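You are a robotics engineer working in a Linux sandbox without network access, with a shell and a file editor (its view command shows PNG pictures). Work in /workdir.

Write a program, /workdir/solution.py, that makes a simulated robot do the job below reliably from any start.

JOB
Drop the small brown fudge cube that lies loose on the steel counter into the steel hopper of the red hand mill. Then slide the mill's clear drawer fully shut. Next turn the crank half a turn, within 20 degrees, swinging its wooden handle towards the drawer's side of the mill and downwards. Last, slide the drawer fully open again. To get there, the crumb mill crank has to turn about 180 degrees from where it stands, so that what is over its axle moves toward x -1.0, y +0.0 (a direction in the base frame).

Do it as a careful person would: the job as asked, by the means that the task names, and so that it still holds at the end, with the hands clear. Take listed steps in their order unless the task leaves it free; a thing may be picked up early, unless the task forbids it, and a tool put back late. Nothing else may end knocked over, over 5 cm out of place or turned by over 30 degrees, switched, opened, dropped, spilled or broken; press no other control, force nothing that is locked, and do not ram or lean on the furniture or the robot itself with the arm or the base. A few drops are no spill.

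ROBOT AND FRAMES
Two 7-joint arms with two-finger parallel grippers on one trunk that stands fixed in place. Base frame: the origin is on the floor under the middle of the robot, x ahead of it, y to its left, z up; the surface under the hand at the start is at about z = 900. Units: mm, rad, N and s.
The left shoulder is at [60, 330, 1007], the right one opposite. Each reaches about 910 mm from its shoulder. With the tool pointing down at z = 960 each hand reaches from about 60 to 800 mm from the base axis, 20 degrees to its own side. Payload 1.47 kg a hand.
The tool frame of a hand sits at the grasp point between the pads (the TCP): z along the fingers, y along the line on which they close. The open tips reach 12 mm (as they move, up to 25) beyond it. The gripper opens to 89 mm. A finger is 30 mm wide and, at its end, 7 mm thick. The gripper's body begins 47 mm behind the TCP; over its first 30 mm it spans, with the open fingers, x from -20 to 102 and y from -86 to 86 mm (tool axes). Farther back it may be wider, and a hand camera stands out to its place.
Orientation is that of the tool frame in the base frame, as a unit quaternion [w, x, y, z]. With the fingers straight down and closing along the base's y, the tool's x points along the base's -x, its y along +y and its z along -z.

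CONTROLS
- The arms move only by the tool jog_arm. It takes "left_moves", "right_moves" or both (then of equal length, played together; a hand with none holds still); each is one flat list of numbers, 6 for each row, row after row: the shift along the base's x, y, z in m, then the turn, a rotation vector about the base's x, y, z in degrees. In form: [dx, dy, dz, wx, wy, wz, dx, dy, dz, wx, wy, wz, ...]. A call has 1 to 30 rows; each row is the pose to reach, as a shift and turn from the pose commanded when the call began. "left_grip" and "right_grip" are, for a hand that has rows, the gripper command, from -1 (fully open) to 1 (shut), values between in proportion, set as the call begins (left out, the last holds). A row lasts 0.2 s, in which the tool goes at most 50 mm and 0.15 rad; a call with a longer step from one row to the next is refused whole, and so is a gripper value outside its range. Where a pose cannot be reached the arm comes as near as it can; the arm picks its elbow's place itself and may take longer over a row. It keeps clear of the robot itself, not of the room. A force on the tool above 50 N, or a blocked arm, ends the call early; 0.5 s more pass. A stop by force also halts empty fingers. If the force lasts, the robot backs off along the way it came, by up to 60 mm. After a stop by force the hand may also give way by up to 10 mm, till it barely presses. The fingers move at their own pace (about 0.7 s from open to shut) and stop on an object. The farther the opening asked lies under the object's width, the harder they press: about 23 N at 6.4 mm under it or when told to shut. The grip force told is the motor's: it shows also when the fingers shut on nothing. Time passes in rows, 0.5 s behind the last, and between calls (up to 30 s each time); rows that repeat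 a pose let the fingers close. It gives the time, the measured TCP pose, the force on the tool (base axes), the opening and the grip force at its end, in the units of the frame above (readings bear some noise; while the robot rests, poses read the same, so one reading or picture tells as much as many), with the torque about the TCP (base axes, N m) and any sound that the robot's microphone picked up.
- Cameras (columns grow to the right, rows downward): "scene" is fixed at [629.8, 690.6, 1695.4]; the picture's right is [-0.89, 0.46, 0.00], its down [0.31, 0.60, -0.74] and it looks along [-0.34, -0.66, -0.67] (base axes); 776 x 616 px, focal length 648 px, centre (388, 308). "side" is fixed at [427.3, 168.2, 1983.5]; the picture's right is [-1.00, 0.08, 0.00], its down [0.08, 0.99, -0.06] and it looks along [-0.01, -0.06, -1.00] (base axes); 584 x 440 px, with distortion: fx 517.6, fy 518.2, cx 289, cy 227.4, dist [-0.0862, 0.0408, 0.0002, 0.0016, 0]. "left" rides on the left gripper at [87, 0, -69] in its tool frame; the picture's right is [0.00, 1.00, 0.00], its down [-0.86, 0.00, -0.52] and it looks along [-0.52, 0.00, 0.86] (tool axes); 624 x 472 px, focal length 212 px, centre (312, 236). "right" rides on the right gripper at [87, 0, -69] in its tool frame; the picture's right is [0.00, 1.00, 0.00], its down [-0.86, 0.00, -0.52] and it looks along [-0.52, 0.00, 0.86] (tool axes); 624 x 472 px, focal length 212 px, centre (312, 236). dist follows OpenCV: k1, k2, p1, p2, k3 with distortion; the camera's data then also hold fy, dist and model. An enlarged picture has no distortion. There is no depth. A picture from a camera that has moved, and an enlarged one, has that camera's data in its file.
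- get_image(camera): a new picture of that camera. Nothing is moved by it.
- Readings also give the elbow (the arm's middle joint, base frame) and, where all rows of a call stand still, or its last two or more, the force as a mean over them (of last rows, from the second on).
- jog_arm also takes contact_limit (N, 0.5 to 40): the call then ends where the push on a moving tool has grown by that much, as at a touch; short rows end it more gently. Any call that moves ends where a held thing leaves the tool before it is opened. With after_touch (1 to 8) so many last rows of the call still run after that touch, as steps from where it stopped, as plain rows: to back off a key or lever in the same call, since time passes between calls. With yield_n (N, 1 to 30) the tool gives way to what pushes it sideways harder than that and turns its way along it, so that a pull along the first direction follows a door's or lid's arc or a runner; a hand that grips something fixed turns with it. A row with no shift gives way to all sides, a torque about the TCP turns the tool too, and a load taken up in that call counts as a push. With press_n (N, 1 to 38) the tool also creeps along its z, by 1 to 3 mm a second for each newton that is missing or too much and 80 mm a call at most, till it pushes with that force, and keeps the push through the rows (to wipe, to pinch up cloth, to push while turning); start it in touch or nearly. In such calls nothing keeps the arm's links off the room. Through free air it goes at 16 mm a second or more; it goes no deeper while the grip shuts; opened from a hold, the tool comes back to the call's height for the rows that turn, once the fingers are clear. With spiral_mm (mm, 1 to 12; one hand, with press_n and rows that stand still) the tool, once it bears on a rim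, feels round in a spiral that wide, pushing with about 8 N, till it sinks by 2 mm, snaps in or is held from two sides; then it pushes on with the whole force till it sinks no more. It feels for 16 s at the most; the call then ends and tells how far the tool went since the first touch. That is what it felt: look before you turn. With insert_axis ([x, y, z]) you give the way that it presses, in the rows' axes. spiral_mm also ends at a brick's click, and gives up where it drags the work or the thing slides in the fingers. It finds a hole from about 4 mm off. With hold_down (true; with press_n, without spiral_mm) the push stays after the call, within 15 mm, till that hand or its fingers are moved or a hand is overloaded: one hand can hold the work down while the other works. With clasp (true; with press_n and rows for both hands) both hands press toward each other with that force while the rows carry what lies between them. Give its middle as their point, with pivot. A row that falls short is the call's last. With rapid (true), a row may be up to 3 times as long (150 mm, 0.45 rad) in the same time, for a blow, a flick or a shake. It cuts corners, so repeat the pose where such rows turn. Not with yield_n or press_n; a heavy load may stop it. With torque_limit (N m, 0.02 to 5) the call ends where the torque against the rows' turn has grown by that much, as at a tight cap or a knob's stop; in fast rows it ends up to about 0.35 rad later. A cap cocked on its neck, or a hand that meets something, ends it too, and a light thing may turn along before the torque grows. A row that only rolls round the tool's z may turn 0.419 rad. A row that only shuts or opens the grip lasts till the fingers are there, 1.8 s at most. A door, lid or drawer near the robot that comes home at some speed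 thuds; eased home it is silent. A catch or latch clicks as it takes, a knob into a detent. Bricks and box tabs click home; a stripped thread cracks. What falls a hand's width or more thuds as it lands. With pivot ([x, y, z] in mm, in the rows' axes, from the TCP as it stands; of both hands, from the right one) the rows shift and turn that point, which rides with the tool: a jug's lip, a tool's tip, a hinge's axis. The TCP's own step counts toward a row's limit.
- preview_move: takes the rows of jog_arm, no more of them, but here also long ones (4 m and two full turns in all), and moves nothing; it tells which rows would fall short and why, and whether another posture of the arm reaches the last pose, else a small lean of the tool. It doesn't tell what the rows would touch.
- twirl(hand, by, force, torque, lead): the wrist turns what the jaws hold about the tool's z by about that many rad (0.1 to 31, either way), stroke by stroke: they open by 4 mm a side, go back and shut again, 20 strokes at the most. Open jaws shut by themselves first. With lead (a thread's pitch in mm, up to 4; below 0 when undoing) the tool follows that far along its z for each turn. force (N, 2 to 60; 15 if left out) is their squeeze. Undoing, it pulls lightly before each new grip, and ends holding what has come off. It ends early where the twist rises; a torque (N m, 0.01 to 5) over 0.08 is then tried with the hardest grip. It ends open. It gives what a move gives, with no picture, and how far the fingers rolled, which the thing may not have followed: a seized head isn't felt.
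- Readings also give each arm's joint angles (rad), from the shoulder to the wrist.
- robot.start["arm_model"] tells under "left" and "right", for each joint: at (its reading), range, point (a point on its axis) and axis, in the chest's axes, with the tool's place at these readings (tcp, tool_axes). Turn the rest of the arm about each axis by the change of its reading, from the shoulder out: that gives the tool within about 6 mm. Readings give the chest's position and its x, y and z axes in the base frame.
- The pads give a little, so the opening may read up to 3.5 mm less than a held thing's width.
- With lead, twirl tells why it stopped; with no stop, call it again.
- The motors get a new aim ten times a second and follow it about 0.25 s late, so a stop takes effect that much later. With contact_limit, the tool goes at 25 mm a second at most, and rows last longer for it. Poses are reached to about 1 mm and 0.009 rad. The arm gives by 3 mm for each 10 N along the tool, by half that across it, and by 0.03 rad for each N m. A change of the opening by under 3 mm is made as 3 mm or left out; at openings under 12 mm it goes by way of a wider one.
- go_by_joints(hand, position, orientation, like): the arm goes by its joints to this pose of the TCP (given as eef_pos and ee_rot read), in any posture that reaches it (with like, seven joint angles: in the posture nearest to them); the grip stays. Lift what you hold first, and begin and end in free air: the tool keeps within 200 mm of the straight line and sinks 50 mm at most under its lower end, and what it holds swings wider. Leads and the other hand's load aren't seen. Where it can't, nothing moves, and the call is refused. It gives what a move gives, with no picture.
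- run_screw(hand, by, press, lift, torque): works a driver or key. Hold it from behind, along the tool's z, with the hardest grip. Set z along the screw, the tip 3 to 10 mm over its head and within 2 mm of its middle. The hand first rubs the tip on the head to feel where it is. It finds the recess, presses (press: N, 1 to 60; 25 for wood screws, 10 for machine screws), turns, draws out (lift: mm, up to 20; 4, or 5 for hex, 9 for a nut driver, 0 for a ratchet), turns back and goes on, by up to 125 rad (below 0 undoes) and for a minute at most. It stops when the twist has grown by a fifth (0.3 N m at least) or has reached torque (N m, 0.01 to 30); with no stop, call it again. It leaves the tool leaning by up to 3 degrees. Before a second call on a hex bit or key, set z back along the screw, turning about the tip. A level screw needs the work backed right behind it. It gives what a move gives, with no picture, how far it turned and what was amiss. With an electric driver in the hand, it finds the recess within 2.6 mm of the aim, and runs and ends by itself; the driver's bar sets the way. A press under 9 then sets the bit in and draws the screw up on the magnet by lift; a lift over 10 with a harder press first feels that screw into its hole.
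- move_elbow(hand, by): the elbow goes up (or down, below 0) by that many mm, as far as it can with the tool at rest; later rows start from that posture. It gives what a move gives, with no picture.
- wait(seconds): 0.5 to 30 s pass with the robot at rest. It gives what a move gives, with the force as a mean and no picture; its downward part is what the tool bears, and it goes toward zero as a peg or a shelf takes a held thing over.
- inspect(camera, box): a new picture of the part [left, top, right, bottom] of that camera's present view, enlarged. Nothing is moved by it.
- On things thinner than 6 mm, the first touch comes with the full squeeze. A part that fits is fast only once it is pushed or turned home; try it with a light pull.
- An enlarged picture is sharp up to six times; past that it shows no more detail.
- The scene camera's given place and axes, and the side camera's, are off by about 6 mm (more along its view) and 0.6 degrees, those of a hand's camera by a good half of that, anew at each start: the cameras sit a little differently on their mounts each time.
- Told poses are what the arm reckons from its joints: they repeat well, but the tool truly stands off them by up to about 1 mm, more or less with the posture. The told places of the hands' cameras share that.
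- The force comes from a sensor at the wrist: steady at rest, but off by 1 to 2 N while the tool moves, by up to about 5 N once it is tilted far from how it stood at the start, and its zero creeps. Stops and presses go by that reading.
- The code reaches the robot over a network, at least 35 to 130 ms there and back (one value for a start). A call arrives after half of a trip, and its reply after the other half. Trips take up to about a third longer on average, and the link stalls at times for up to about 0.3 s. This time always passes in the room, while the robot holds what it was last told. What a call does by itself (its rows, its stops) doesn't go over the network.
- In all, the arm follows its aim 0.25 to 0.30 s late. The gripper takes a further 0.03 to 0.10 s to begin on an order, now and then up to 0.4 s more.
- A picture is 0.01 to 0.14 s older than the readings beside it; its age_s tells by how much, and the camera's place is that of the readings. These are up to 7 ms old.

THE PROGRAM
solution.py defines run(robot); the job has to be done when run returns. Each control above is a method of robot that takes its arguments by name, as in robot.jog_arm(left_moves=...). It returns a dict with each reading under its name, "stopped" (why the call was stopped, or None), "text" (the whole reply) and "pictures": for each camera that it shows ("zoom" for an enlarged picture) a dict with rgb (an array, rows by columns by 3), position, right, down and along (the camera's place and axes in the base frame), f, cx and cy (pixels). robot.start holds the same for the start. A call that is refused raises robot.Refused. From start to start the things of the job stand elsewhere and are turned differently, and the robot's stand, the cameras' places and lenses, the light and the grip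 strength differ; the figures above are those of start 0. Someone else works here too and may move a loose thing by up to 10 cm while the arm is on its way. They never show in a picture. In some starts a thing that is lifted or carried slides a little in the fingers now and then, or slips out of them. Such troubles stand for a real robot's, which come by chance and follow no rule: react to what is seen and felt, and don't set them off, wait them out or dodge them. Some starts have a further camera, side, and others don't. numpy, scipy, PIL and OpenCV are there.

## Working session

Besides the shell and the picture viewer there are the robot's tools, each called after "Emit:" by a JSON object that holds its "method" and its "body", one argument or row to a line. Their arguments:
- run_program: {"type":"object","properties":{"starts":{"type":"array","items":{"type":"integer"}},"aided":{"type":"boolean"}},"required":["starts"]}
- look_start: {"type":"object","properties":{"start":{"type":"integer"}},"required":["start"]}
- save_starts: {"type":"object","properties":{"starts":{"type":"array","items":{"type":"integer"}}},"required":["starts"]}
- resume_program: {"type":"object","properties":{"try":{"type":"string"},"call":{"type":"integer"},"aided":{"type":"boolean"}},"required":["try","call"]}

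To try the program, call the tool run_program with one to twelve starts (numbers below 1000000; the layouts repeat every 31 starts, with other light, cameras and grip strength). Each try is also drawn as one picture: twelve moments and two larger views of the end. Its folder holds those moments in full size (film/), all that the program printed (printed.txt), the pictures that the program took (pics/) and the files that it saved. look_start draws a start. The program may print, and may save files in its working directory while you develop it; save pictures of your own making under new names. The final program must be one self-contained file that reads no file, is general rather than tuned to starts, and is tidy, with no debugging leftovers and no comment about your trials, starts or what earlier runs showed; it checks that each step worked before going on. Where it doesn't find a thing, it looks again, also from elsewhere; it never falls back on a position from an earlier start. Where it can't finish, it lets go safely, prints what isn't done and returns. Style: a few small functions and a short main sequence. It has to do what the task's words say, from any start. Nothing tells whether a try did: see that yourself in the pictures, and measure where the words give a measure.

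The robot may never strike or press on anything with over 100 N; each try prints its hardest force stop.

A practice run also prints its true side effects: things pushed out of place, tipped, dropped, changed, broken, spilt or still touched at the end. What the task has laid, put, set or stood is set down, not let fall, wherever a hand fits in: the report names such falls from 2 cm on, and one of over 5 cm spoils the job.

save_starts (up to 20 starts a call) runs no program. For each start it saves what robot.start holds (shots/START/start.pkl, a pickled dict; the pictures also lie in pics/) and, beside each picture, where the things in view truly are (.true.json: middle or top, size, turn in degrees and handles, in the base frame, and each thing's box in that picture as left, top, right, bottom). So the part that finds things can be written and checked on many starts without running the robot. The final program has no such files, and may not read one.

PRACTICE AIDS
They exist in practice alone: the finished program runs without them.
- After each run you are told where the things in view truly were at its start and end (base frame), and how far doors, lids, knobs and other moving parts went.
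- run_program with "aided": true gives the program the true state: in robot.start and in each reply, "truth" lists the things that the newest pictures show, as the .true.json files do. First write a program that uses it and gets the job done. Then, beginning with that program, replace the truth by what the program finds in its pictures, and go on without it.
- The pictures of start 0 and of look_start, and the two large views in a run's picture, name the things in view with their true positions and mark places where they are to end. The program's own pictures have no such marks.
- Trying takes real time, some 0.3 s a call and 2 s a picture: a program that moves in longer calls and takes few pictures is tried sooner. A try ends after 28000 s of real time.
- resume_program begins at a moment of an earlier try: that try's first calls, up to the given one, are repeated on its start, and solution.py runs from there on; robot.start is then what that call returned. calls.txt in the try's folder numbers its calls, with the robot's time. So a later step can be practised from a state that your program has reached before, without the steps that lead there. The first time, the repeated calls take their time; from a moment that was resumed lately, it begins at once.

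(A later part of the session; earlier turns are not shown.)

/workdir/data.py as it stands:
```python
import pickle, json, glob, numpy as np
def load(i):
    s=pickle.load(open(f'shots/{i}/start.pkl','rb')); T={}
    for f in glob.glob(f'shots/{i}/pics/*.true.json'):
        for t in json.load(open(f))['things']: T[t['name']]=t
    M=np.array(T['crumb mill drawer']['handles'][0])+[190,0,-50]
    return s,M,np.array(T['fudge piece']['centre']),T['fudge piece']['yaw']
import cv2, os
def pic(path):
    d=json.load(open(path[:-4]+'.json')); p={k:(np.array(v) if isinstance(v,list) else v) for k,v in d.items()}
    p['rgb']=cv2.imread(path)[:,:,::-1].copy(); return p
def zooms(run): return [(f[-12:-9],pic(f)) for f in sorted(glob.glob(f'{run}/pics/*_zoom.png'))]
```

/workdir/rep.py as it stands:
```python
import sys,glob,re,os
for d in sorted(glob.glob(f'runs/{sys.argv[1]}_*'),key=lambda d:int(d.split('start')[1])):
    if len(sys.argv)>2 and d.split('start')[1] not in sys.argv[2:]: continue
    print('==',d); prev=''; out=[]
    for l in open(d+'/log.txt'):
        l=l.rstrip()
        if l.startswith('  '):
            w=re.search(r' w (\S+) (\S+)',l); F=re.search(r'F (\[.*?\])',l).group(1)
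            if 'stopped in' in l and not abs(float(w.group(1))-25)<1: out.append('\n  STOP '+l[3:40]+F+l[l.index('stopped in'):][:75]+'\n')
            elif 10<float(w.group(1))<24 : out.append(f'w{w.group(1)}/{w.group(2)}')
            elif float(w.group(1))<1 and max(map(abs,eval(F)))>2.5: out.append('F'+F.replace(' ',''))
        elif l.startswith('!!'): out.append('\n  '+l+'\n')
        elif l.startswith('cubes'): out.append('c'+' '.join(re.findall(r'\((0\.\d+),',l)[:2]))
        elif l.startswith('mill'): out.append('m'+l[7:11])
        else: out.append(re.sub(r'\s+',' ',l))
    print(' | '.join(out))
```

Emit:
{"method": "run_program", "body": {
  "starts": [5003,6121,7300,8449,9001,12345,23456,34567,67890,78901,808080,999999]
}}

```text
start 5003: the program ran to its end; ended at 129 s after 59 calls; force stops 0; side effects: none; picture: runs/026_start5003/film.png
truly, at the start (base frame, mm): fudge piece middle [584.0, 161.0, 908.0], turned -51.0 degrees; crumb mill hopper top [580.0, 20.0, 1065.0], turned -90.0 degrees; crumb mill drawer middle [476.0, 20.0, 939.0], slid to 90.0 (shut 0.0, open 90.0); crumb mill crank middle [580.0, 6.0, 1036.0], turned to 0.0 degrees (shut 0.0, open 360.0); crumb mill middle [580.0, 20.0, 1017.0], turned -90.0 degrees
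truly, at the end (base frame, mm): fudge piece middle [604.0, 12.0, 1071.0], turned -1.0 degrees; crumb mill hopper top [580.0, 20.0, 1065.0], turned -90.0 degrees; crumb mill drawer middle [477.0, 20.0, 939.0], slid to 89.8 (shut 0.0, open 90.0); crumb mill crank middle [580.0, 6.0, 1024.0], turned to 177.5 degrees (shut 0.0, open 360.0); juice beaker middle [478.0, -350.0, 937.0], turned 180.0 degrees; induction plate heat dial middle [539.0, 340.0, 937.0], turned to 210.0 degrees (shut 210.0, open 0.0)
truly, parts that move: crumb mill drawer slides from 0 (shut) to 90 (open) mm: 90 at the start, -0 to 90 on the way, 89.8 at the end; crumb mill crank turns from 0 (shut) to 360 (open) degrees: 0 at the start, 0 to 177.5 on the way, 177.5 at the end; induction plate heat dial turns from 210 (shut) to 0 (open) degrees: 210 at the start, 210 to 210 on the way, 210 at the end; citrus press lever turns from 80 (shut) to 0 (open) degrees: 80 at the start, 80 to 80 on the way, 80 at the end; whisk drawer slides from 0 (shut) to 595 (open) mm: 0 at the start, 0 to 0 on the way, 0 at the end
Done.

start 6121: the program ran to its end; ended at 158 s after 81 calls; force stops 0; side effects: none; picture: runs/026_start6121/film.png
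truly, at the start (base frame, mm): fudge piece middle [503.0, 228.0, 908.0], turned -107.0 degrees; crumb mill drawer middle [426.0, 20.0, 939.0], slid to 90.0 (shut 0.0, open 90.0); crumb mill crank middle [530.0, 6.0, 1036.0], turned to 0.0 degrees (shut 0.0, open 360.0); crumb mill middle [530.0, 20.0, 1017.0], turned -90.0 degrees
truly, at the end (base frame, mm): fudge piece middle [511.0, 8.0, 1070.0], turned -46.0 degrees; crumb mill hopper top [530.0, 20.0, 1065.0], turned -90.0 degrees; crumb mill drawer middle [426.0, 20.0, 939.0], slid to 90.0 (shut 0.0, open 90.0); crumb mill crank middle [530.0, 6.0, 1024.0], turned to 180.2 degrees (shut 0.0, open 360.0); juice beaker middle [428.0, -350.0, 937.0], turned 180.0 degrees; induction plate heat dial middle [489.0, 340.0, 937.0], turned to 210.0 degrees (shut 210.0, open 0.0); citrus press lever middle [665.0, -540.0, 1280.0], turned to 80.0 degrees (shut 80.0, open 0.0)
truly, parts that move: crumb mill drawer slides from 0 (shut) to 90 (open) mm: 90 at the start, -0 to 90 on the way, 90 at the end; crumb mill crank turns from 0 (shut) to 360 (open) degrees: 0 at the start, 0 to 180.2 on the way, 180.2 at the end; induction plate heat dial turns from 210 (shut) to 0 (open) degrees: 210 at the start, 210 to 210 on the way, 210 at the end; citrus press lever turns from 80 (shut) to 0 (open) degrees: 80 at the start, 80 to 80 on the way, 80 at the end; sugar cupboard door turns from 0 (shut) to 110 (open) degrees: 0 at the start, 0 to 0 on the way, 0 at the end; whisk drawer slides from 0 (shut) to 595 (open) mm: 0 at the start, 0 to 0 on the way, 0 at the end
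feed_hopper: the fingers missed the cube
Done.

start 7300: the program ran to its end; ended at 167 s after 81 calls; force stops 0; side effects: none; picture: runs/026_start7300/film.png
truly, at the start (base frame, mm): fudge piece middle [459.0, 238.0, 908.0], turned 80.0 degrees; crumb mill hopper top [580.0, 120.0, 1065.0], turned -90.0 degrees; crumb mill drawer middle [476.0, 120.0, 939.0], slid to 90.0 (shut 0.0, open 90.0); crumb mill crank middle [580.0, 106.0, 1036.0], turned to 0.0 degrees (shut 0.0, open 360.0)
truly, at the end (base frame, mm): fudge piece middle [566.0, 93.0, 1070.0], turned 90.0 degrees; crumb mill hopper top [580.0, 120.0, 1065.0], turned -90.0 degrees; crumb mill drawer middle [476.0, 120.0, 939.0], slid to 90.0 (shut 0.0, open 90.0); crumb mill crank middle [579.0, 106.0, 1024.0], turned to 174.2 degrees (shut 0.0, open 360.0); juice beaker middle [478.0, -250.0, 937.0], turned 180.0 degrees; citrus press lever middle [715.0, -440.0, 1280.0], turned to 80.0 degrees (shut 80.0, open 0.0); induction plate heat dial middle [539.0, 440.0, 937.0], turned to 210.0 degrees (shut 210.0, open 0.0)
truly, parts that move: crumb mill drawer slides from 0 (shut) to 90 (open) mm: 90 at the start, -0 to 90 on the way, 90 at the end; crumb mill crank turns from 0 (shut) to 360 (open) degrees: 0 at the start, 0 to 174.2 on the way, 174.2 at the end; induction plate heat dial turns from 210 (shut) to 0 (open) degrees: 210 at the start, 210 to 210 on the way, 210 at the end; citrus press lever turns from 80 (shut) to 0 (open) degrees: 80 at the start, 80 to 80 on the way, 80 at the end; sugar cupboard door turns from 0 (shut) to 110 (open) degrees: 0 at the start, 0 to 0 on the way, 0 at the end; whisk drawer slides from 0 (shut) to 595 (open) mm: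 0 at the start, 0 to 0 on the way, 0 at the end
feed_hopper: the fingers missed the cube
Done.

start 8449: the program ran to its end; ended at 126 s after 59 calls; force stops 0; side effects: none; picture: runs/026_start8449/film.png
truly, at the start (base frame, mm): fudge piece middle [628.0, 218.0, 908.0], turned -138.0 degrees; crumb mill hopper top [530.0, 70.0, 1065.0], turned -90.0 degrees; crumb mill drawer middle [426.0, 70.0, 939.0], slid to 90.0 (shut 0.0, open 90.0); crumb mill crank middle [530.0, 56.0, 1036.0], turned to 0.0 degrees (shut 0.0, open 360.0); crumb mill middle [530.0, 70.0, 1017.0], turned -90.0 degrees
truly, at the end (base frame, mm): fudge piece middle [506.0, 62.0, 1071.0], turned -179.0 degrees; crumb mill hopper top [530.0, 70.0, 1065.0], turned -90.0 degrees; crumb mill drawer middle [426.0, 70.0, 939.0], slid to 90.0 (shut 0.0, open 90.0); crumb mill crank middle [530.0, 56.0, 1024.0], turned to 178.3 degrees (shut 0.0, open 360.0); juice beaker middle [428.0, -300.0, 937.0], turned 180.0 degrees; citrus press lever middle [665.0, -490.0, 1280.0], turned to 80.0 degrees (shut 80.0, open 0.0); induction plate heat dial middle [489.0, 390.0, 937.0], turned to 210.0 degrees (shut 210.0, open 0.0)
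truly, parts that move: crumb mill drawer slides from 0 (shut) to 90 (open) mm: 90 at the start, -0 to 90 on the way, 90 at the end; crumb mill crank turns from 0 (shut) to 360 (open) degrees: 0 at the start, 0 to 178.3 on the way, 178.3 at the end; induction plate heat dial turns from 210 (shut) to 0 (open) degrees: 210 at the start, 210 to 210 on the way, 210 at the end; citrus press lever turns from 80 (shut) to 0 (open) degrees: 80 at the start, 80 to 80 on the way, 80 at the end; whisk drawer slides from 0 (shut) to 595 (open) mm: 0 at the start, 0 to 0 on the way, 0 at the end
Done.

start 9001: the program ran to its end; ended at 127 s after 59 calls; force stops 0; side effects: none; picture: runs/026_start9001/film.png
truly, at the start (base frame, mm): fudge piece middle [693.0, 191.0, 908.0], turned -155.0 degrees; crumb mill hopper top [530.0, 20.0, 1065.0], turned -90.0 degrees; crumb mill drawer middle [426.0, 20.0, 939.0], slid to 90.0 (shut 0.0, open 90.0); crumb mill crank middle [530.0, 6.0, 1036.0], turned to 0.0 degrees (shut 0.0, open 360.0); crumb mill middle [530.0, 20.0, 1017.0], turned -90.0 degrees
truly, at the end (base frame, mm): fudge piece middle [552.0, 7.0, 1072.0], turned -16.0 degrees; crumb mill hopper top [530.0, 20.0, 1065.0], turned -90.0 degrees; crumb mill drawer middle [426.0, 20.0, 939.0], slid to 89.9 (shut 0.0, open 90.0); crumb mill crank middle [531.0, 6.0, 1024.0], turned to 186.2 degrees (shut 0.0, open 360.0); juice beaker middle [428.0, -350.0, 937.0], turned 180.0 degrees; induction plate heat dial middle [489.0, 340.0, 937.0], turned to 210.0 degrees (shut 210.0, open 0.0); citrus press lever middle [665.0, -540.0, 1280.0], turned to 80.0 degrees (shut 80.0, open 0.0)
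truly, parts that move: crumb mill drawer slides from 0 (shut) to 90 (open) mm: 90 at the start, -0 to 90 on the way, 89.9 at the end; crumb mill crank turns from 0 (shut) to 360 (open) degrees: 0 at the start, 0 to 186.2 on the way, 186.2 at the end; induction plate heat dial turns from 210 (shut) to 0 (open) degrees: 210 at the start, 210 to 210 on the way, 210 at the end; citrus press lever turns from 80 (shut) to 0 (open) degrees: 80 at the start, 80 to 80 on the way, 80 at the end; whisk drawer slides from 0 (shut) to 595 (open) mm: 0 at the start, 0 to 0 on the way, 0 at the end
Done.

start 12345: the program ran to its end; ended at 192 s after 93 calls; force stops 0; side effects: none; picture: runs/026_start12345/film.png
truly, at the start (base frame, mm): fudge piece middle [735.0, -100.0, 908.0], turned 87.0 degrees; crumb mill hopper top [730.0, -230.0, 1065.0], turned -90.0 degrees; crumb mill drawer middle [626.0, -230.0, 939.0], slid to 90.0 (shut 0.0, open 90.0); crumb mill crank middle [730.0, -243.0, 1036.0], turned to 0.0 degrees (shut 0.0, open 360.0)
truly, at the end (base frame, mm): fudge piece middle [707.0, -249.0, 1069.0], turned 90.0 degrees; crumb mill hopper top [730.0, -230.0, 1065.0], turned -90.0 degrees; crumb mill drawer middle [626.0, -230.0, 939.0], slid to 90.0 (shut 0.0, open 90.0); crumb mill crank middle [730.0, -243.0, 1024.0], turned to 177.7 degrees (shut 0.0, open 360.0)
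truly, parts that move: crumb mill drawer slides from 0 (shut) to 90 (open) mm: 90 at the start, -0 to 90 on the way, 90 at the end; crumb mill crank turns from 0 (shut) to 360 (open) degrees: 0 at the start, 0 to 177.7 on the way, 177.7 at the end; induction plate heat dial turns from 210 (shut) to 0 (open) degrees: 210 at the start, 210 to 210 on the way, 210 at the end; citrus press lever turns from 80 (shut) to 0 (open) degrees: 80 at the start, 80 to 80 on the way, 80 at the end
feed_hopper: the fingers missed the cube
feed_hopper: there is no clear way down to the cube
Done.

start 23456: the program ran to its end; ended at 166 s after 80 calls; force stops 0; side effects: none; picture: runs/026_start23456/film.png
truly, at the start (base frame, mm): fudge piece middle [465.0, 174.0, 908.0], turned -134.0 degrees; crumb mill hopper top [580.0, 70.0, 1065.0], turned -90.0 degrees; crumb mill drawer middle [476.0, 70.0, 939.0], slid to 90.0 (shut 0.0, open 90.0); crumb mill crank middle [580.0, 56.0, 1036.0], turned to 0.0 degrees (shut 0.0, open 360.0)
truly, at the end (base frame, mm): fudge piece middle [567.0, 87.0, 1070.0], turned 180.0 degrees; crumb mill hopper top [580.0, 70.0, 1065.0], turned -90.0 degrees; crumb mill drawer middle [476.0, 70.0, 939.0], slid to 90.0 (shut 0.0, open 90.0); crumb mill crank middle [580.0, 56.0, 1024.0], turned to 181.7 degrees (shut 0.0, open 360.0); juice beaker middle [478.0, -300.0, 937.0], turned 180.0 degrees; induction plate heat dial middle [539.0, 390.0, 937.0], turned to 210.0 degrees (shut 210.0, open 0.0); citrus press lever middle [715.0, -490.0, 1280.0], turned to 80.0 degrees (shut 80.0, open 0.0)
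truly, parts that move: crumb mill drawer slides from 0 (shut) to 90 (open) mm: 90 at the start, -0 to 90 on the way, 90 at the end; crumb mill crank turns from 0 (shut) to 360 (open) degrees: 0 at the start, 0 to 181.7 on the way, 181.7 at the end; induction plate heat dial turns from 210 (shut) to 0 (open) degrees: 210 at the start, 210 to 210 on the way, 210 at the end; citrus press lever turns from 80 (shut) to 0 (open) degrees: 80 at the start, 80 to 80 on the way, 80 at the end; sugar cupboard door turns from 0 (shut) to 110 (open) degrees: 0 at the start, 0 to 0 on the way, 0 at the end; whisk drawer slides from 0 (shut) to 595 (open) mm: 0 at the start, 0 to 0 on the way, 0 at the end
feed_hopper: the left arm was stopped on its way
Done.

start 34567: the program ran to its end; ended at 163 s after 81 calls; force stops 0; side effects: none; picture: runs/026_start34567/film.png
truly, at the start (base frame, mm): fudge piece middle [507.0, 70.0, 908.0], turned 50.0 degrees; crumb mill hopper top [480.0, -80.0, 1065.0], turned -90.0 degrees; crumb mill drawer middle [376.0, -80.0, 939.0], slid to 90.0 (shut 0.0, open 90.0); crumb mill crank middle [480.0, -94.0, 1036.0], turned to 0.0 degrees (shut 0.0, open 360.0); crumb mill middle [480.0, -80.0, 1017.0], turned -90.0 degrees
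truly, at the end (base frame, mm): fudge piece middle [503.0, -92.0, 1069.0], turned 90.0 degrees; crumb mill hopper top [480.0, -80.0, 1065.0], turned -90.0 degrees; crumb mill drawer middle [376.0, -80.0, 939.0], slid to 90.0 (shut 0.0, open 90.0); crumb mill crank middle [480.0, -94.0, 1024.0], turned to 184.1 degrees (shut 0.0, open 360.0); juice beaker middle [378.0, -450.0, 937.0], turned 180.0 degrees; induction plate heat dial middle [439.0, 240.0, 937.0], turned to 210.0 degrees (shut 210.0, open 0.0); crumb mill middle [480.0, -80.0, 1017.0], turned -90.0 degrees; citrus press lever middle [615.0, -640.0, 1280.0], turned to 80.0 degrees (shut 80.0, open 0.0)
truly, parts that move: crumb mill drawer slides from 0 (shut) to 90 (open) mm: 90 at the start, -0 to 90 on the way, 90 at the end; crumb mill crank turns from 0 (shut) to 360 (open) degrees: 0 at the start, 0 to 184.1 on the way, 184.1 at the end; induction plate heat dial turns from 210 (shut) to 0 (open) degrees: 210 at the start, 210 to 210 on the way, 210 at the end; citrus press lever turns from 80 (shut) to 0 (open) degrees: 80 at the start, 80 to 80 on the way, 80 at the end
feed_hopper: the fingers missed the cube
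Done.

start 67890: the program ran to its end; ended at 137 s after 59 calls; force stops 0; side effects: none; picture: runs/026_start67890/film.png
truly, at the start (base frame, mm): fudge piece middle [360.0, 363.0, 908.0], turned 171.0 degrees; crumb mill hopper top [530.0, 120.0, 1065.0], turned -90.0 degrees; crumb mill drawer middle [426.0, 120.0, 939.0], slid to 90.0 (shut 0.0, open 90.0); crumb mill crank middle [530.0, 107.0, 1036.0], turned to 0.0 degrees (shut 0.0, open 360.0); juice beaker middle [428.0, -250.0, 937.0], turned -180.0 degrees; citrus press lever middle [665.0, -440.0, 1280.0], turned to 80.0 degrees (shut 80.0, open 0.0); citrus press middle [590.0, -440.0, 1007.0], turned -90.0 degrees; crumb mill middle [530.0, 120.0, 1017.0], turned -90.0 degrees
truly, at the end (base frame, mm): fudge piece middle [507.0, 123.0, 1069.0], turned 180.0 degrees; crumb mill hopper top [530.0, 120.0, 1065.0], turned -90.0 degrees; crumb mill drawer middle [426.0, 120.0, 939.0], slid to 90.0 (shut 0.0, open 90.0); crumb mill crank middle [531.0, 107.0, 1024.0], turned to 186.9 degrees (shut 0.0, open 360.0); citrus press lever middle [665.0, -440.0, 1280.0], turned to 80.0 degrees (shut 80.0, open 0.0); juice beaker middle [428.0, -250.0, 937.0], turned -180.0 degrees; induction plate heat dial middle [489.0, 440.0, 937.0], turned to 210.0 degrees (shut 210.0, open 0.0); crumb mill middle [530.0, 120.0, 1017.0], turned -90.0 degrees
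truly, parts that move: crumb mill drawer slides from 0 (shut) to 90 (open) mm: 90 at the start, -0 to 90 on the way, 90 at the end; crumb mill crank turns from 0 (shut) to 360 (open) degrees: 0 at the start, 0 to 186.9 on the way, 186.9 at the end; citrus press lever turns from 80 (shut) to 0 (open) degrees: 80 at the start, 80 to 80 on the way, 80 at the end; induction plate heat dial turns from 210 (shut) to 0 (open) degrees: 210 at the start, 210 to 210 on the way, 210 at the end; sugar cupboard door turns from 0 (shut) to 110 (open) degrees: 0 at the start, 0 to 0 on the way, 0 at the end; whisk drawer slides from 0 (shut) to 595 (open) mm: 0 at the start, 0 to 0 on the way, 0 at the end
Done.

start 78901: the program ran to its end; ended at 130 s after 59 calls; force stops 0; side effects: none; picture: runs/026_start78901/film.png
truly, at the start (base frame, mm): fudge piece middle [390.0, 505.0, 908.0], turned -137.0 degrees; crumb mill hopper top [580.0, 120.0, 1065.0], turned -90.0 degrees; crumb mill drawer middle [476.0, 120.0, 939.0], slid to 90.0 (shut 0.0, open 90.0); crumb mill crank middle [580.0, 107.0, 1036.0], turned to 0.0 degrees (shut 0.0, open 360.0); juice beaker middle [478.0, -250.0, 937.0], turned -180.0 degrees; citrus press lever middle [715.0, -440.0, 1280.0], turned to 80.0 degrees (shut 80.0, open 0.0)
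truly, at the end (base frame, mm): fudge piece middle [561.0, 119.0, 1071.0], turned 90.0 degrees; crumb mill hopper top [580.0, 120.0, 1065.0], turned -90.0 degrees; crumb mill drawer middle [476.0, 120.0, 939.0], slid to 90.0 (shut 0.0, open 90.0); crumb mill crank middle [580.0, 107.0, 1024.0], turned to 182.6 degrees (shut 0.0, open 360.0); juice beaker middle [478.0, -250.0, 937.0], turned -180.0 degrees; citrus press lever middle [715.0, -440.0, 1280.0], turned to 80.0 degrees (shut 80.0, open 0.0); induction plate heat dial middle [539.0, 440.0, 937.0], turned to 210.0 degrees (shut 210.0, open 0.0)
truly, parts that move: crumb mill drawer slides from 0 (shut) to 90 (open) mm: 90 at the start, -0 to 90 on the way, 90 at the end; crumb mill crank turns from 0 (shut) to 360 (open) degrees: 0 at the start, 0 to 182.6 on the way, 182.6 at the end; citrus press lever turns from 80 (shut) to 0 (open) degrees: 80 at the start, 80 to 80 on the way, 80 at the end; induction plate heat dial turns from 210 (shut) to 0 (open) degrees: 210 at the start, 210 to 210 on the way, 210 at the end; whisk drawer slides from 0 (shut) to 595 (open) mm: 0 at the start, 0 to 0 on the way, 0 at the end
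Done.

start 808080: the program ran to its end; ended at 137 s after 59 calls; force stops 0; side effects: none; picture: runs/026_start808080/film.png
truly, at the start (base frame, mm): fudge piece middle [376.0, 173.0, 908.0], turned -34.0 degrees; crumb mill hopper top [530.0, 70.0, 1065.0], turned -90.0 degrees; crumb mill drawer middle [426.0, 70.0, 939.0], slid to 90.0 (shut 0.0, open 90.0); crumb mill crank middle [530.0, 56.0, 1036.0], turned to 0.0 degrees (shut 0.0, open 360.0); crumb mill middle [530.0, 70.0, 1017.0], turned -90.0 degrees
truly, at the end (base frame, mm): fudge piece middle [516.0, 70.0, 1070.0], turned 0.0 degrees; crumb mill hopper top [530.0, 70.0, 1065.0], turned -90.0 degrees; crumb mill drawer middle [426.0, 70.0, 939.0], slid to 90.0 (shut 0.0, open 90.0); crumb mill crank middle [530.0, 56.0, 1024.0], turned to 178.9 degrees (shut 0.0, open 360.0); juice beaker middle [428.0, -300.0, 937.0], turned 180.0 degrees; citrus press lever middle [665.0, -490.0, 1280.0], turned to 80.0 degrees (shut 80.0, open 0.0); induction plate heat dial middle [489.0, 390.0, 937.0], turned to 210.0 degrees (shut 210.0, open 0.0)
truly, parts that move: crumb mill drawer slides from 0 (shut) to 90 (open) mm: 90 at the start, -0 to 90 on the way, 90 at the end; crumb mill crank turns from 0 (shut) to 360 (open) degrees: 0 at the start, 0 to 178.9 on the way, 178.9 at the end; induction plate heat dial turns from 210 (shut) to 0 (open) degrees: 210 at the start, 210 to 210 on the way, 210 at the end; citrus press lever turns from 80 (shut) to 0 (open) degrees: 80 at the start, 80 to 80 on the way, 80 at the end; sugar cupboard door turns from 0 (shut) to 110 (open) degrees: 0 at the start, 0 to 0 on the way, 0 at the end; whisk drawer slides from 0 (shut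) to 595 (open) mm: 0 at the start, 0 to 0 on the way, 0 at the end
Done.

start 999999: the program ran to its end; ended at 379 s after 208 calls; force stops 0; side effects: none; picture: runs/026_start999999/film.png
truly, at the start (base frame, mm): fudge piece middle [386.0, 200.0, 908.0], turned -116.0 degrees; crumb mill hopper top [580.0, 20.0, 1065.0], turned -90.0 degrees; crumb mill drawer middle [476.0, 20.0, 939.0], slid to 90.0 (shut 0.0, open 90.0); crumb mill crank middle [580.0, 6.0, 1036.0], turned to 0.0 degrees (shut 0.0, open 360.0)
truly, at the end (base frame, mm): fudge piece middle [595.0, 40.0, 1072.0], turned 180.0 degrees; crumb mill hopper top [580.0, 20.0, 1065.0], turned -90.0 degrees; crumb mill drawer middle [476.0, 20.0, 939.0], slid to 90.0 (shut 0.0, open 90.0); crumb mill crank middle [580.0, 6.0, 1024.0], turned to 184.0 degrees (shut 0.0, open 360.0); juice beaker middle [478.0, -350.0, 937.0], turned 180.0 degrees; induction plate heat dial middle [539.0, 340.0, 937.0], turned to 210.0 degrees (shut 210.0, open 0.0)
truly, parts that move: crumb mill drawer slides from 0 (shut) to 90 (open) mm: 90 at the start, -0 to 90 on the way, 90 at the end; crumb mill crank turns from 0 (shut) to 360 (open) degrees: 0 at the start, 0 to 184 on the way, 184 at the end; induction plate heat dial turns from 210 (shut) to 0 (open) degrees: 210 at the start, 210 to 210 on the way, 210 at the end; sugar cupboard door turns from 0 (shut) to 110 (open) degrees: 0 at the start, 0 to 0 on the way, 0 at the end; citrus press lever turns from 80 (shut) to 0 (open) degrees: 80 at the start, 80 to 80 on the way, 80 at the end; whisk drawer slides from 0 (shut) to 595 (open) mm: 0 at the start, 0 to 0 on the way, 0 at the end
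feed_hopper: the left arm was stopped on its way
feed_hopper: the left arm was stopped on its way
feed_hopper: there is no clear way down to the cube
feed_hopper: the left arm was stopped on its way
feed_hopper: the left arm was stopped on its way
feed_hopper: the left arm was stopped on its way
feed_hopper: the cube could not be taken where it lay, and was drawn aside
Done.
```

```bash
cd /workdir; python rep.py 026 999999 12345 23456 | cut -c1-700; grep -B3 '^!!' runs/026_start999999/log.txt | cut -c1-250
```

```text
== runs/026_start12345
m0.3, | c0.92 0.36 | c0.45 | c0.53 0.45 | c0.94 0.69 | grasp right [733.4 -92.9 937.4] [ 0.33 -0.33 -0.88] [0.94 0.08 0.32] | c0.93 | carry [ 722.6 -229.1 1118.6] [ 0.37 0.06 -0.93] [0.92 0.14 0.37] | w23.9/0.1 | w20.7/0.0 | w17.7/0.1 | w14.7/0.0 | w11.5/0.0 | 
  !! feed_hopper: the fingers missed the cube
 | w11.5/0.0 | w11.5/0.0 | w11.5/0.0 | m0.36 | w11.5/0.1 | hopper 0 | c0.92 0.36 | c | c0.81 0.62 | w11.5/0.1 | c0.94 0.65 | grasp right [805.5 -73. 930.5] [ 0.61 -0.2 -0.77] [ 0.73 -0.24 0.64] | c0.91 0.49 | 
  !! feed_hopper: there is no clear way down to the cube
 | m0.35 | hopper 0 | c0.92 0.41 | c | c0.74 0.74 | c0.91 0.7 | grasp right [800.3 -73.6 934.6] [ 0.66 -0.02 -0.75] [0.74 0.24 0.63] | c0.93 0.54 | carry [ 722.7 -228.7 1118.6] [ 0.37 0.06 -0.93] [0.92 0.14 0.37] | 
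  STOP r 89.2 [803.2 -77.5 933.4] F [0.1, -0[0.1, -0.3, 0.1]stopped in row 3 (right hand): the held thing left the tool; the commanded 
 | w22.8/5.2 | w22.8/5.1 | w22.8/4.8 | hopper 687 | m0.35 | touch 1.8 | touch 2.3 | drawer miss 2.3 | m0.35 | crank 0.77 -4 | F[3.7,-0.5,1.0] | F[-0.8,-0.3,3.2] | crank 0.75 180 | m0.36 | touch 2.4 | touch 1.3 | drawer miss 1.3
== runs/026_start23456
m0.35 | c0.88 0.19 | c0.66 0.55 | c0.74 0.59 | c0.94 | grasp left [461.6 179.3 933.9] [ 0.24 -0.25 -0.94] [ 0.72 0.69 -0. ] | c0.89 | carry [ 577.4 73.4 1119.4] [ 0.23 -0.11 -0.97] [0.82 0.56 0.13] | w23.2/3.6 | 
  STOP l 32.9 [ 511.9  220.5 1110.3] F [-0.4[-0.4, -0.3, -0.2]stopped in row 10 (left hand): the held thing left the tool; the commanded 
 | 
  !! feed_hopper: the left arm was stopped on its way
 | w21.2/0.2 | w21.2/0.1 | m0.35 | w21.2/0.1 | hopper 1 | c0.87 0.2 | c0.5 0.29 | c | w21.2/0.0 | c0.93 | grasp left [417.7 244.3 926.5] [ 0. 0. -1.] [-0.72 -0.69 -0. ] | c0.93 | carry [ 577.5 73.2 1119.4] [ 0.23 -0.11 -0.97] [-0.82 -0.56 -0.13] | w23.2/0.2 | w21.5/2.9 | w21.5/3.3 | w21.5/2.8 | hopper 561 | m0.35 | touch -1.6 | touch -1.8 | drawer miss -1.8 | m0.36 | crank 0.81 0 | F[-2.7,0.7,0.2] | crank 0.86 182 | m0.35 | touch 0.2 | touch -0.4 | drawer miss -0.4
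== runs/026_start999999
m0.32 | c0.88 0.3 | c0.73 0.58 | c0.81 0.58 | c0.92 | grasp left [383.5 200.7 928.7] [-0.17 0.04 -0.98] [ 0.96 -0.24 -0.17] | c0.87 | carry [ 580.2 20.6 1119.4] [ 0.22 -0.13 -0.97] [0.97 0. 0.22] | w22.8/0.1 | w21.3/3.8 | 
  STOP l 29.6 [ 506.2  188.9 1122.2] F [0.3,[0.3, -0.1, 0.4]stopped in row 11 (left hand): the held thing left the tool; the commanded 
 | 
  !! feed_hopper: the left arm was stopped on its way
 | w19.5/0.0 | w19.5/0.0 | m0.34 | w19.5/0.0 | hopper 0 | c0.9 0.29 | c0.79 0.73 | c | w19.5/0.1 | c0.94 | grasp left [535.2 178.7 928.7] [-0.17 -0.02 -0.98] [-0.98 -0.14 0.17] | c0.91 | carry [ 579.5 21. 1119.4] [ 0.22 -0.13 -0.97] [ 0.46 -0.86 0.22] | w22.8/0.1 | w21.3/3.8 | 
  STOP l 64.8 [ 566.9  185.6 1136.2] F [0.5,[0.5, 0.1, -0.5]stopped in row 16 (left hand): the held thing left the tool; the commanded 
 | 
  !! feed_hopper: the left arm was stopped on its way
 | w19.5/0.0 | w19.5/0.0 | m0.34 | w19.5/0.0 | hopper 0 | c0.43 0.29 | c0.73 0.71 | c | w19.5/0.0 | c | c0.76 0.6 | w19.5/0.1 | c0.92 0.48 | grasp left [796.2 165.8 933.9] [ 0.2 -0.28 -0.94] [-0.81 -0.59 -0. ] | c0.83 0.59 | 
  !! feed_hopper: there is no clear way down to the cube
 | m0.34 | hopper 0 | c0.43 0.3 | c0.77 0.73 | c | c | c0.77 0.58 | c0.91 0.48 | grasp left [798.4 162.9 930.8] [ 0.29 -0.4 -0.87] [ 0.51 -0.7 0.5 ] | c0.87 0.41 | carry [ 579.5 20.6 1119.4] [ 0.22 -0.13 -0.97] [ 0.46 -0.86 0.22] | 
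  STOP l 118.5 [795.9 168.  942. ] F [-0.3, [-0.3, 0.6, 0.5]stopped in row 18 (left hand): the force on the tool changed by as much as 
 | 
  !! feed_hopper: the left arm was stopped on its way
 | m0.35 | hopper 0 | c0.43 0.3 | c0.76 0.7 | c | c0.52 0.51 | c | c0.78 0.59 | c0.93 0.48 | grasp left [791.1 160.3 936.7] [ 0.66 -0.45 -0.6 ] [ 0.21 -0.66 0.72] | c0.88 0.61 | carry [ 579.4 20.8 1119.4] [ 0.22 -0.13 -0.97] [ 0.46 -0.86 0.22] | 
  STOP l 157.6 [784.3 166.3 945.2] F [0.0, -[0.0, -0.2, 0.6]stopped in row 17 (left hand): the force on the tool changed by as much as 
 | 
  !! feed_hopper: the left arm was stopped on its way
 | m0.34 | hopper 0 | c0.42 0.3 | c0.73 0.71 | c | c0.42 0.39 | c0.75 0.3 | c0.93 0.38 | grasp left [798.3 161.2 930.2] [ 0.33 -0.11 -0.94] [ 0.89 -0.29 0.34] | c0.91 0.42 | carry [ 579.1 20.9 1119.4] [ 0.22 -0.13 -0.97] [ 0.83 -0.49 0.26] | 
  STOP l 198.6 [793.9 160.9 949.2] F [0.1, 0[0.1, 0.5, 1.5]stopped in row 17 (left hand): the force on the tool changed by as much as 
 | 
  !! feed_hopper: the left arm was stopped on its way
 | m0.34 | hopper 0 | c0.42 0.31 | c0.74 0.71 | c | c | c0.79 0.59 | c0.93 0.48 | drag left [804.7 158. 957.7] [ 0.3 -0.17 -0.94] [ 0.81 -0.47 0.34] | 
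  STOP l 232.1 [805.  157.7 949.3] F [0.2, 0[0.2, 0.1, 1.6]stopped in row 15 (left hand): the force on the tool changed by as much as 
 | 
  !! feed_hopper: the cube could not be taken where it lay, and was drawn aside
 | m0.34 | hopper 0 | c0.32 0.3 | c0.76 0.73 | c | c0.36 0.35 | c0.83 0.28 | c0.92 0.52 | grasp left [802.2 186.7 930.2] [ 0.24 -0.25 -0.94] [ 0.65 -0.68 0.34] | c0.91 0.34 | carry [ 579.6 20.7 1119.4] [ 0.22 -0.13 -0.97] [ 0.46 -0.86 0.22] | w22.8/0.0 | w21.3/5.4 | w21.3/5.9 | w21.3/4.9 | hopper 569 | m0.34 | touch -3.3 | touch -3.2 | drawer miss -3.2 | m0.35 | crank 0.83 2 | F[-3.5,-0.8,1.3] | crank 0.8 182 | m0.35 | touch 0.9 | touch -0.5 | drawer miss -0.5
   l 25.7 [383.1 198.2 929.1] F [-0.1, 0.3, 0.3] w 22.8 0.1 q [-0.28 -0.27  0.61  2.35  0.18  1.2  -0.03] 
   l 26.9 [383.1 198.3 929.2] F [-0.2, 0.1, 0.4] w 21.3 3.8 q [-0.28 -0.27  0.61  2.35  0.18  1.2  -0.03] 
   l 29.6 [ 506.2  188.9 1122.2] F [0.3, -0.1, 0.4] w 19.5 0.1 q [-0.31 -0.11  0.55  1.72  0.12  1.44  0.12] stopped in row 11 (left hand): the held thing left the tool; the commanded pose is now the
!! feed_hopper: the left arm was stopped on its way
--
   l 59.9 [541.1 180.6 927.7] F [0.2, 0.1, 0.2] w 22.8 0.1 q [ 0.09  0.28  0.2   1.78  0.02  1.25 -2.72] 
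   l 61.1 [541.1 180.6 927.8] F [0.1, 0.1, 0.5] w 21.3 3.8 q [ 0.09  0.28  0.2   1.78  0.02  1.25 -2.72] 
   l 64.8 [ 566.9  185.6 1136.2] F [0.5, 0.1, -0.5] w 19.5 0.1 q [ 0.1   0.08  0.11  1.5   0.16  1.43 -1.42] stopped in row 16 (left hand): the held thing left the tool; the commanded pose is now the
!! feed_hopper: the left arm was stopped on its way
--
grasp left [796.2 165.8 933.9] [ 0.2  -0.28 -0.94] [-0.81 -0.59 -0.  ]
   l 88.9 [ 778.2  188.7 1013.8] F [0.3, -0.3, -0.1] w 37.5 0.0 q [ 0.01  0.85  0.26  0.77  0.05  1.29 -2.37] 
cubes [(0.83, [806.0, 165.0, 911.0], 36, 16), (0.59, [939.0, 37.0, 911.0], 64, 16), (0.58, [1011.0, 27.0, 908.0], 12, 22)]
!! feed_hopper: there is no clear way down to the cube
--
cubes [(0.87, [800.0, 162.0, 911.0], 40, 16), (0.41, [1004.0, 99.0, 911.0], 160, 16), (0.34, [934.0, 100.0, 911.0], 148, 16)]
carry [ 579.5   20.6 1119.4] [ 0.22 -0.13 -0.97] [ 0.46 -0.86  0.22]
   l 118.5 [795.9 168.  942. ] F [-0.3, 0.6, 0.5] w 37.5 0.2 q [ 0.04  0.81  0.14  1.1   0.36  0.91 -1.  ] stopped in row 18 (left hand): the force on the tool changed by as much as was asked; the 
!! feed_hopper: the left arm was stopped on its way
--
cubes [(0.88, [802.0, 162.0, 911.0], 40, 16), (0.61, [1006.0, -43.0, 908.0], 12, 22), (0.6, [1000.0, 29.0, 911.0], 96, 16)]
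carry [ 579.4   20.8 1119.4] [ 0.22 -0.13 -0.97] [ 0.46 -0.86  0.22]
   l 157.6 [784.3 166.3 945.2] F [0.0, -0.2, 0.6] w 37.5 0.1 q [ 0.22  0.58 -0.01  1.59  1.33  0.31 -1.99] stopped in row 17 (left hand): the force on the tool changed by as much as was asked; the 
!! feed_hopper: the left arm was stopped on its way
--
cubes [(0.91, [800.0, 160.0, 911.0], 40, 16), (0.42, [927.0, 31.0, 911.0], 20, 16), (0.2, [938.0, 94.0, 911.0], 144, 16)]
carry [ 579.1   20.9 1119.4] [ 0.22 -0.13 -0.97] [ 0.83 -0.49  0.26]
   l 198.6 [793.9 160.9 949.2] F [0.1, 0.5, 1.5] w 37.5 0.1 q [ 0.21  0.8   0.    1.04  0.05  0.95 -0.12] stopped in row 17 (left hand): the force on the tool changed by as much as was asked; the 
!! feed_hopper: the left arm was stopped on its way
--
   l 232.1 [805.  157.7 949.3] F [0.2, 0.1, 1.6] w 0.0 22.7 q [ 0.19  0.89  0.02  0.88  0.1   1.04 -0.36] stopped in row 15 (left hand): the force on the tool changed by as much as was asked; the 
   l 235.4 [804.8 202.9 947.7] F [0.5, 0.0, 0.2] w 0.0 22.3 q [ 0.12  0.84  0.04  0.97  0.12  1.01 -0.44] 
   l 236.7 [804.8 203.  957.8] F [0.9, -0.1, 0.6] w 0.0 22.6 q [ 0.12  0.84  0.04  0.94  0.12  1.03 -0.43] 
!! feed_hopper: the cube could not be taken where it lay, and was drawn aside
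```

View /workdir/runs/026_start999999/film.png

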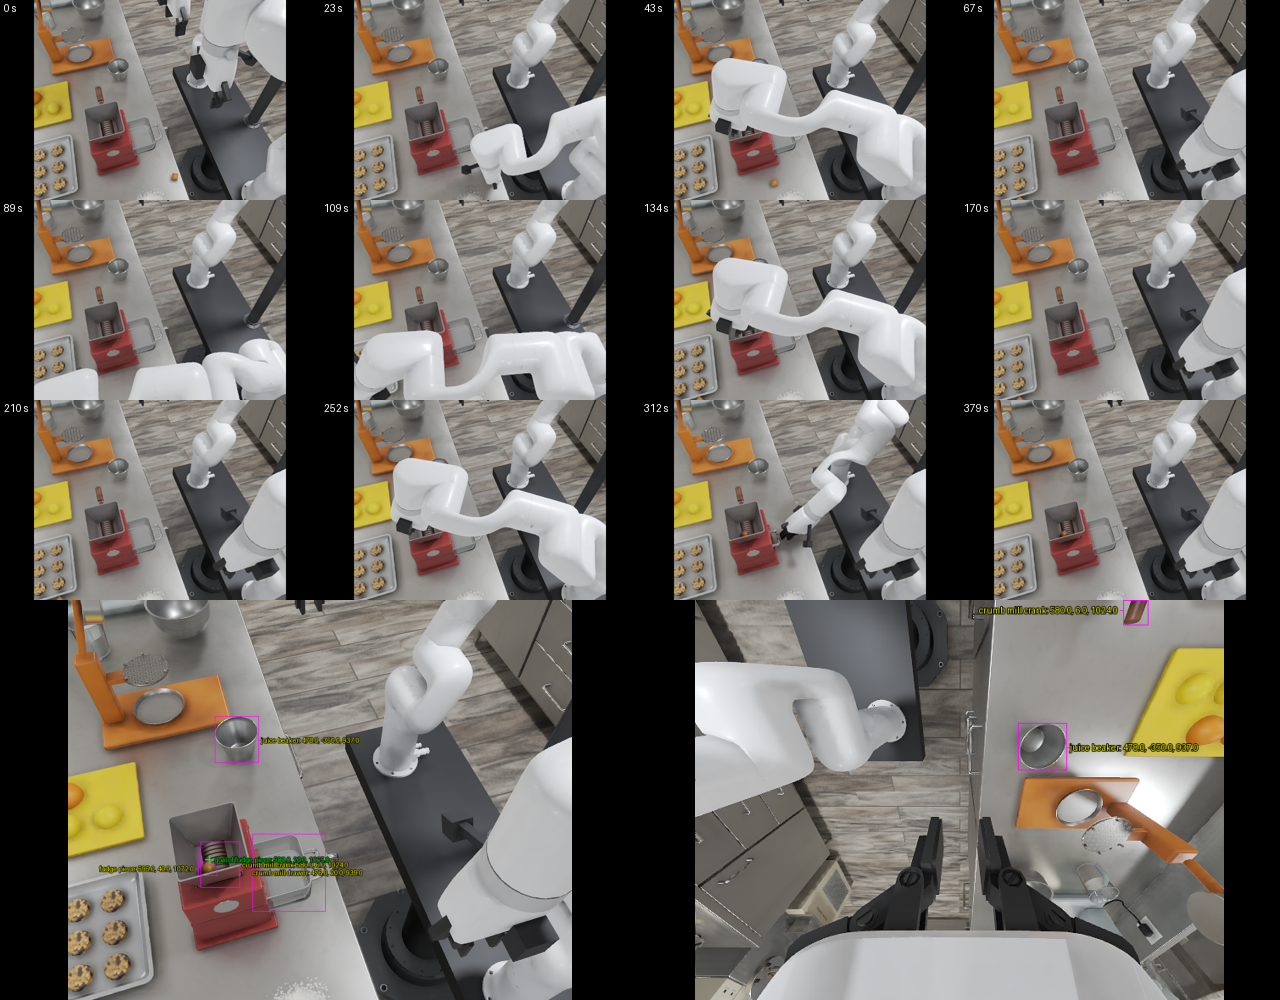

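```bash
cd /workdir; ls runs/026_start999999/pics | grep png | tr '\n' ' '; cat t8.py
```

```text
000_left.png 000_right.png 000_scene.png 000_side.png 005_zoom.png 009_zoom.png 013_zoom.png 026_zoom.png 031_zoom.png 032_scene.png 033_left.png 034_right.png 036_zoom.png 039_zoom.png 052_zoom.png 057_zoom.png 058_scene.png 059_left.png 060_right.png 062_zoom.png 063_left.png 066_zoom.png 069_zoom.png 074_zoom.png 079_zoom.png 080_scene.png 081_left.png 082_right.png 084_zoom.png 085_left.png 088_zoom.png 090_zoom.png 097_zoom.png 102_zoom.png 103_scene.png 104_left.png 105_right.png 108_zoom.png 112_zoom.png 113_left.png 115_zoom.png 118_zoom.png 124_zoom.png 129_zoom.png 130_scene.png 131_left.png 132_right.png 135_zoom.png 136_right.png 140_zoom.png 142_zoom.png 148_zoom.png 153_zoom.png 154_scene.png 155_left.png 156_right.png 158_zoom.png 159_left.png 161_zoom.png 172_zoom.png 176_zoom.png 177_scene.png 178_left.png 179_right.png 182_zoom.png 183_right.png 187_zoom.png 189_zoom.png 201_zoom.png 205_zoom.png 218_zoom.png 220_zoom.png 230_zoom.png 233_zoom.png from data import *; import sys
run=sys.argv[1]; ids=sys.argv[2:]
ims=[cv2.imread(glob.glob(f'{run}/pics/{int(i):03d}_*.png')[0]) for i in ids]
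ims=[cv2.resize(i,(624,472)) for i in ims]
while len(ims)%3: ims.append(np.zeros_like(ims[0]))
cv2.imwrite('v/a.png',np.vstack([np.hstack(ims[k:k+3]) for k in range(0,len(ims),3)]))
```

```bash
cd /workdir; python t8.py runs/026_start999999 66 90 142 58 187 189
```

```text
(no output)
```

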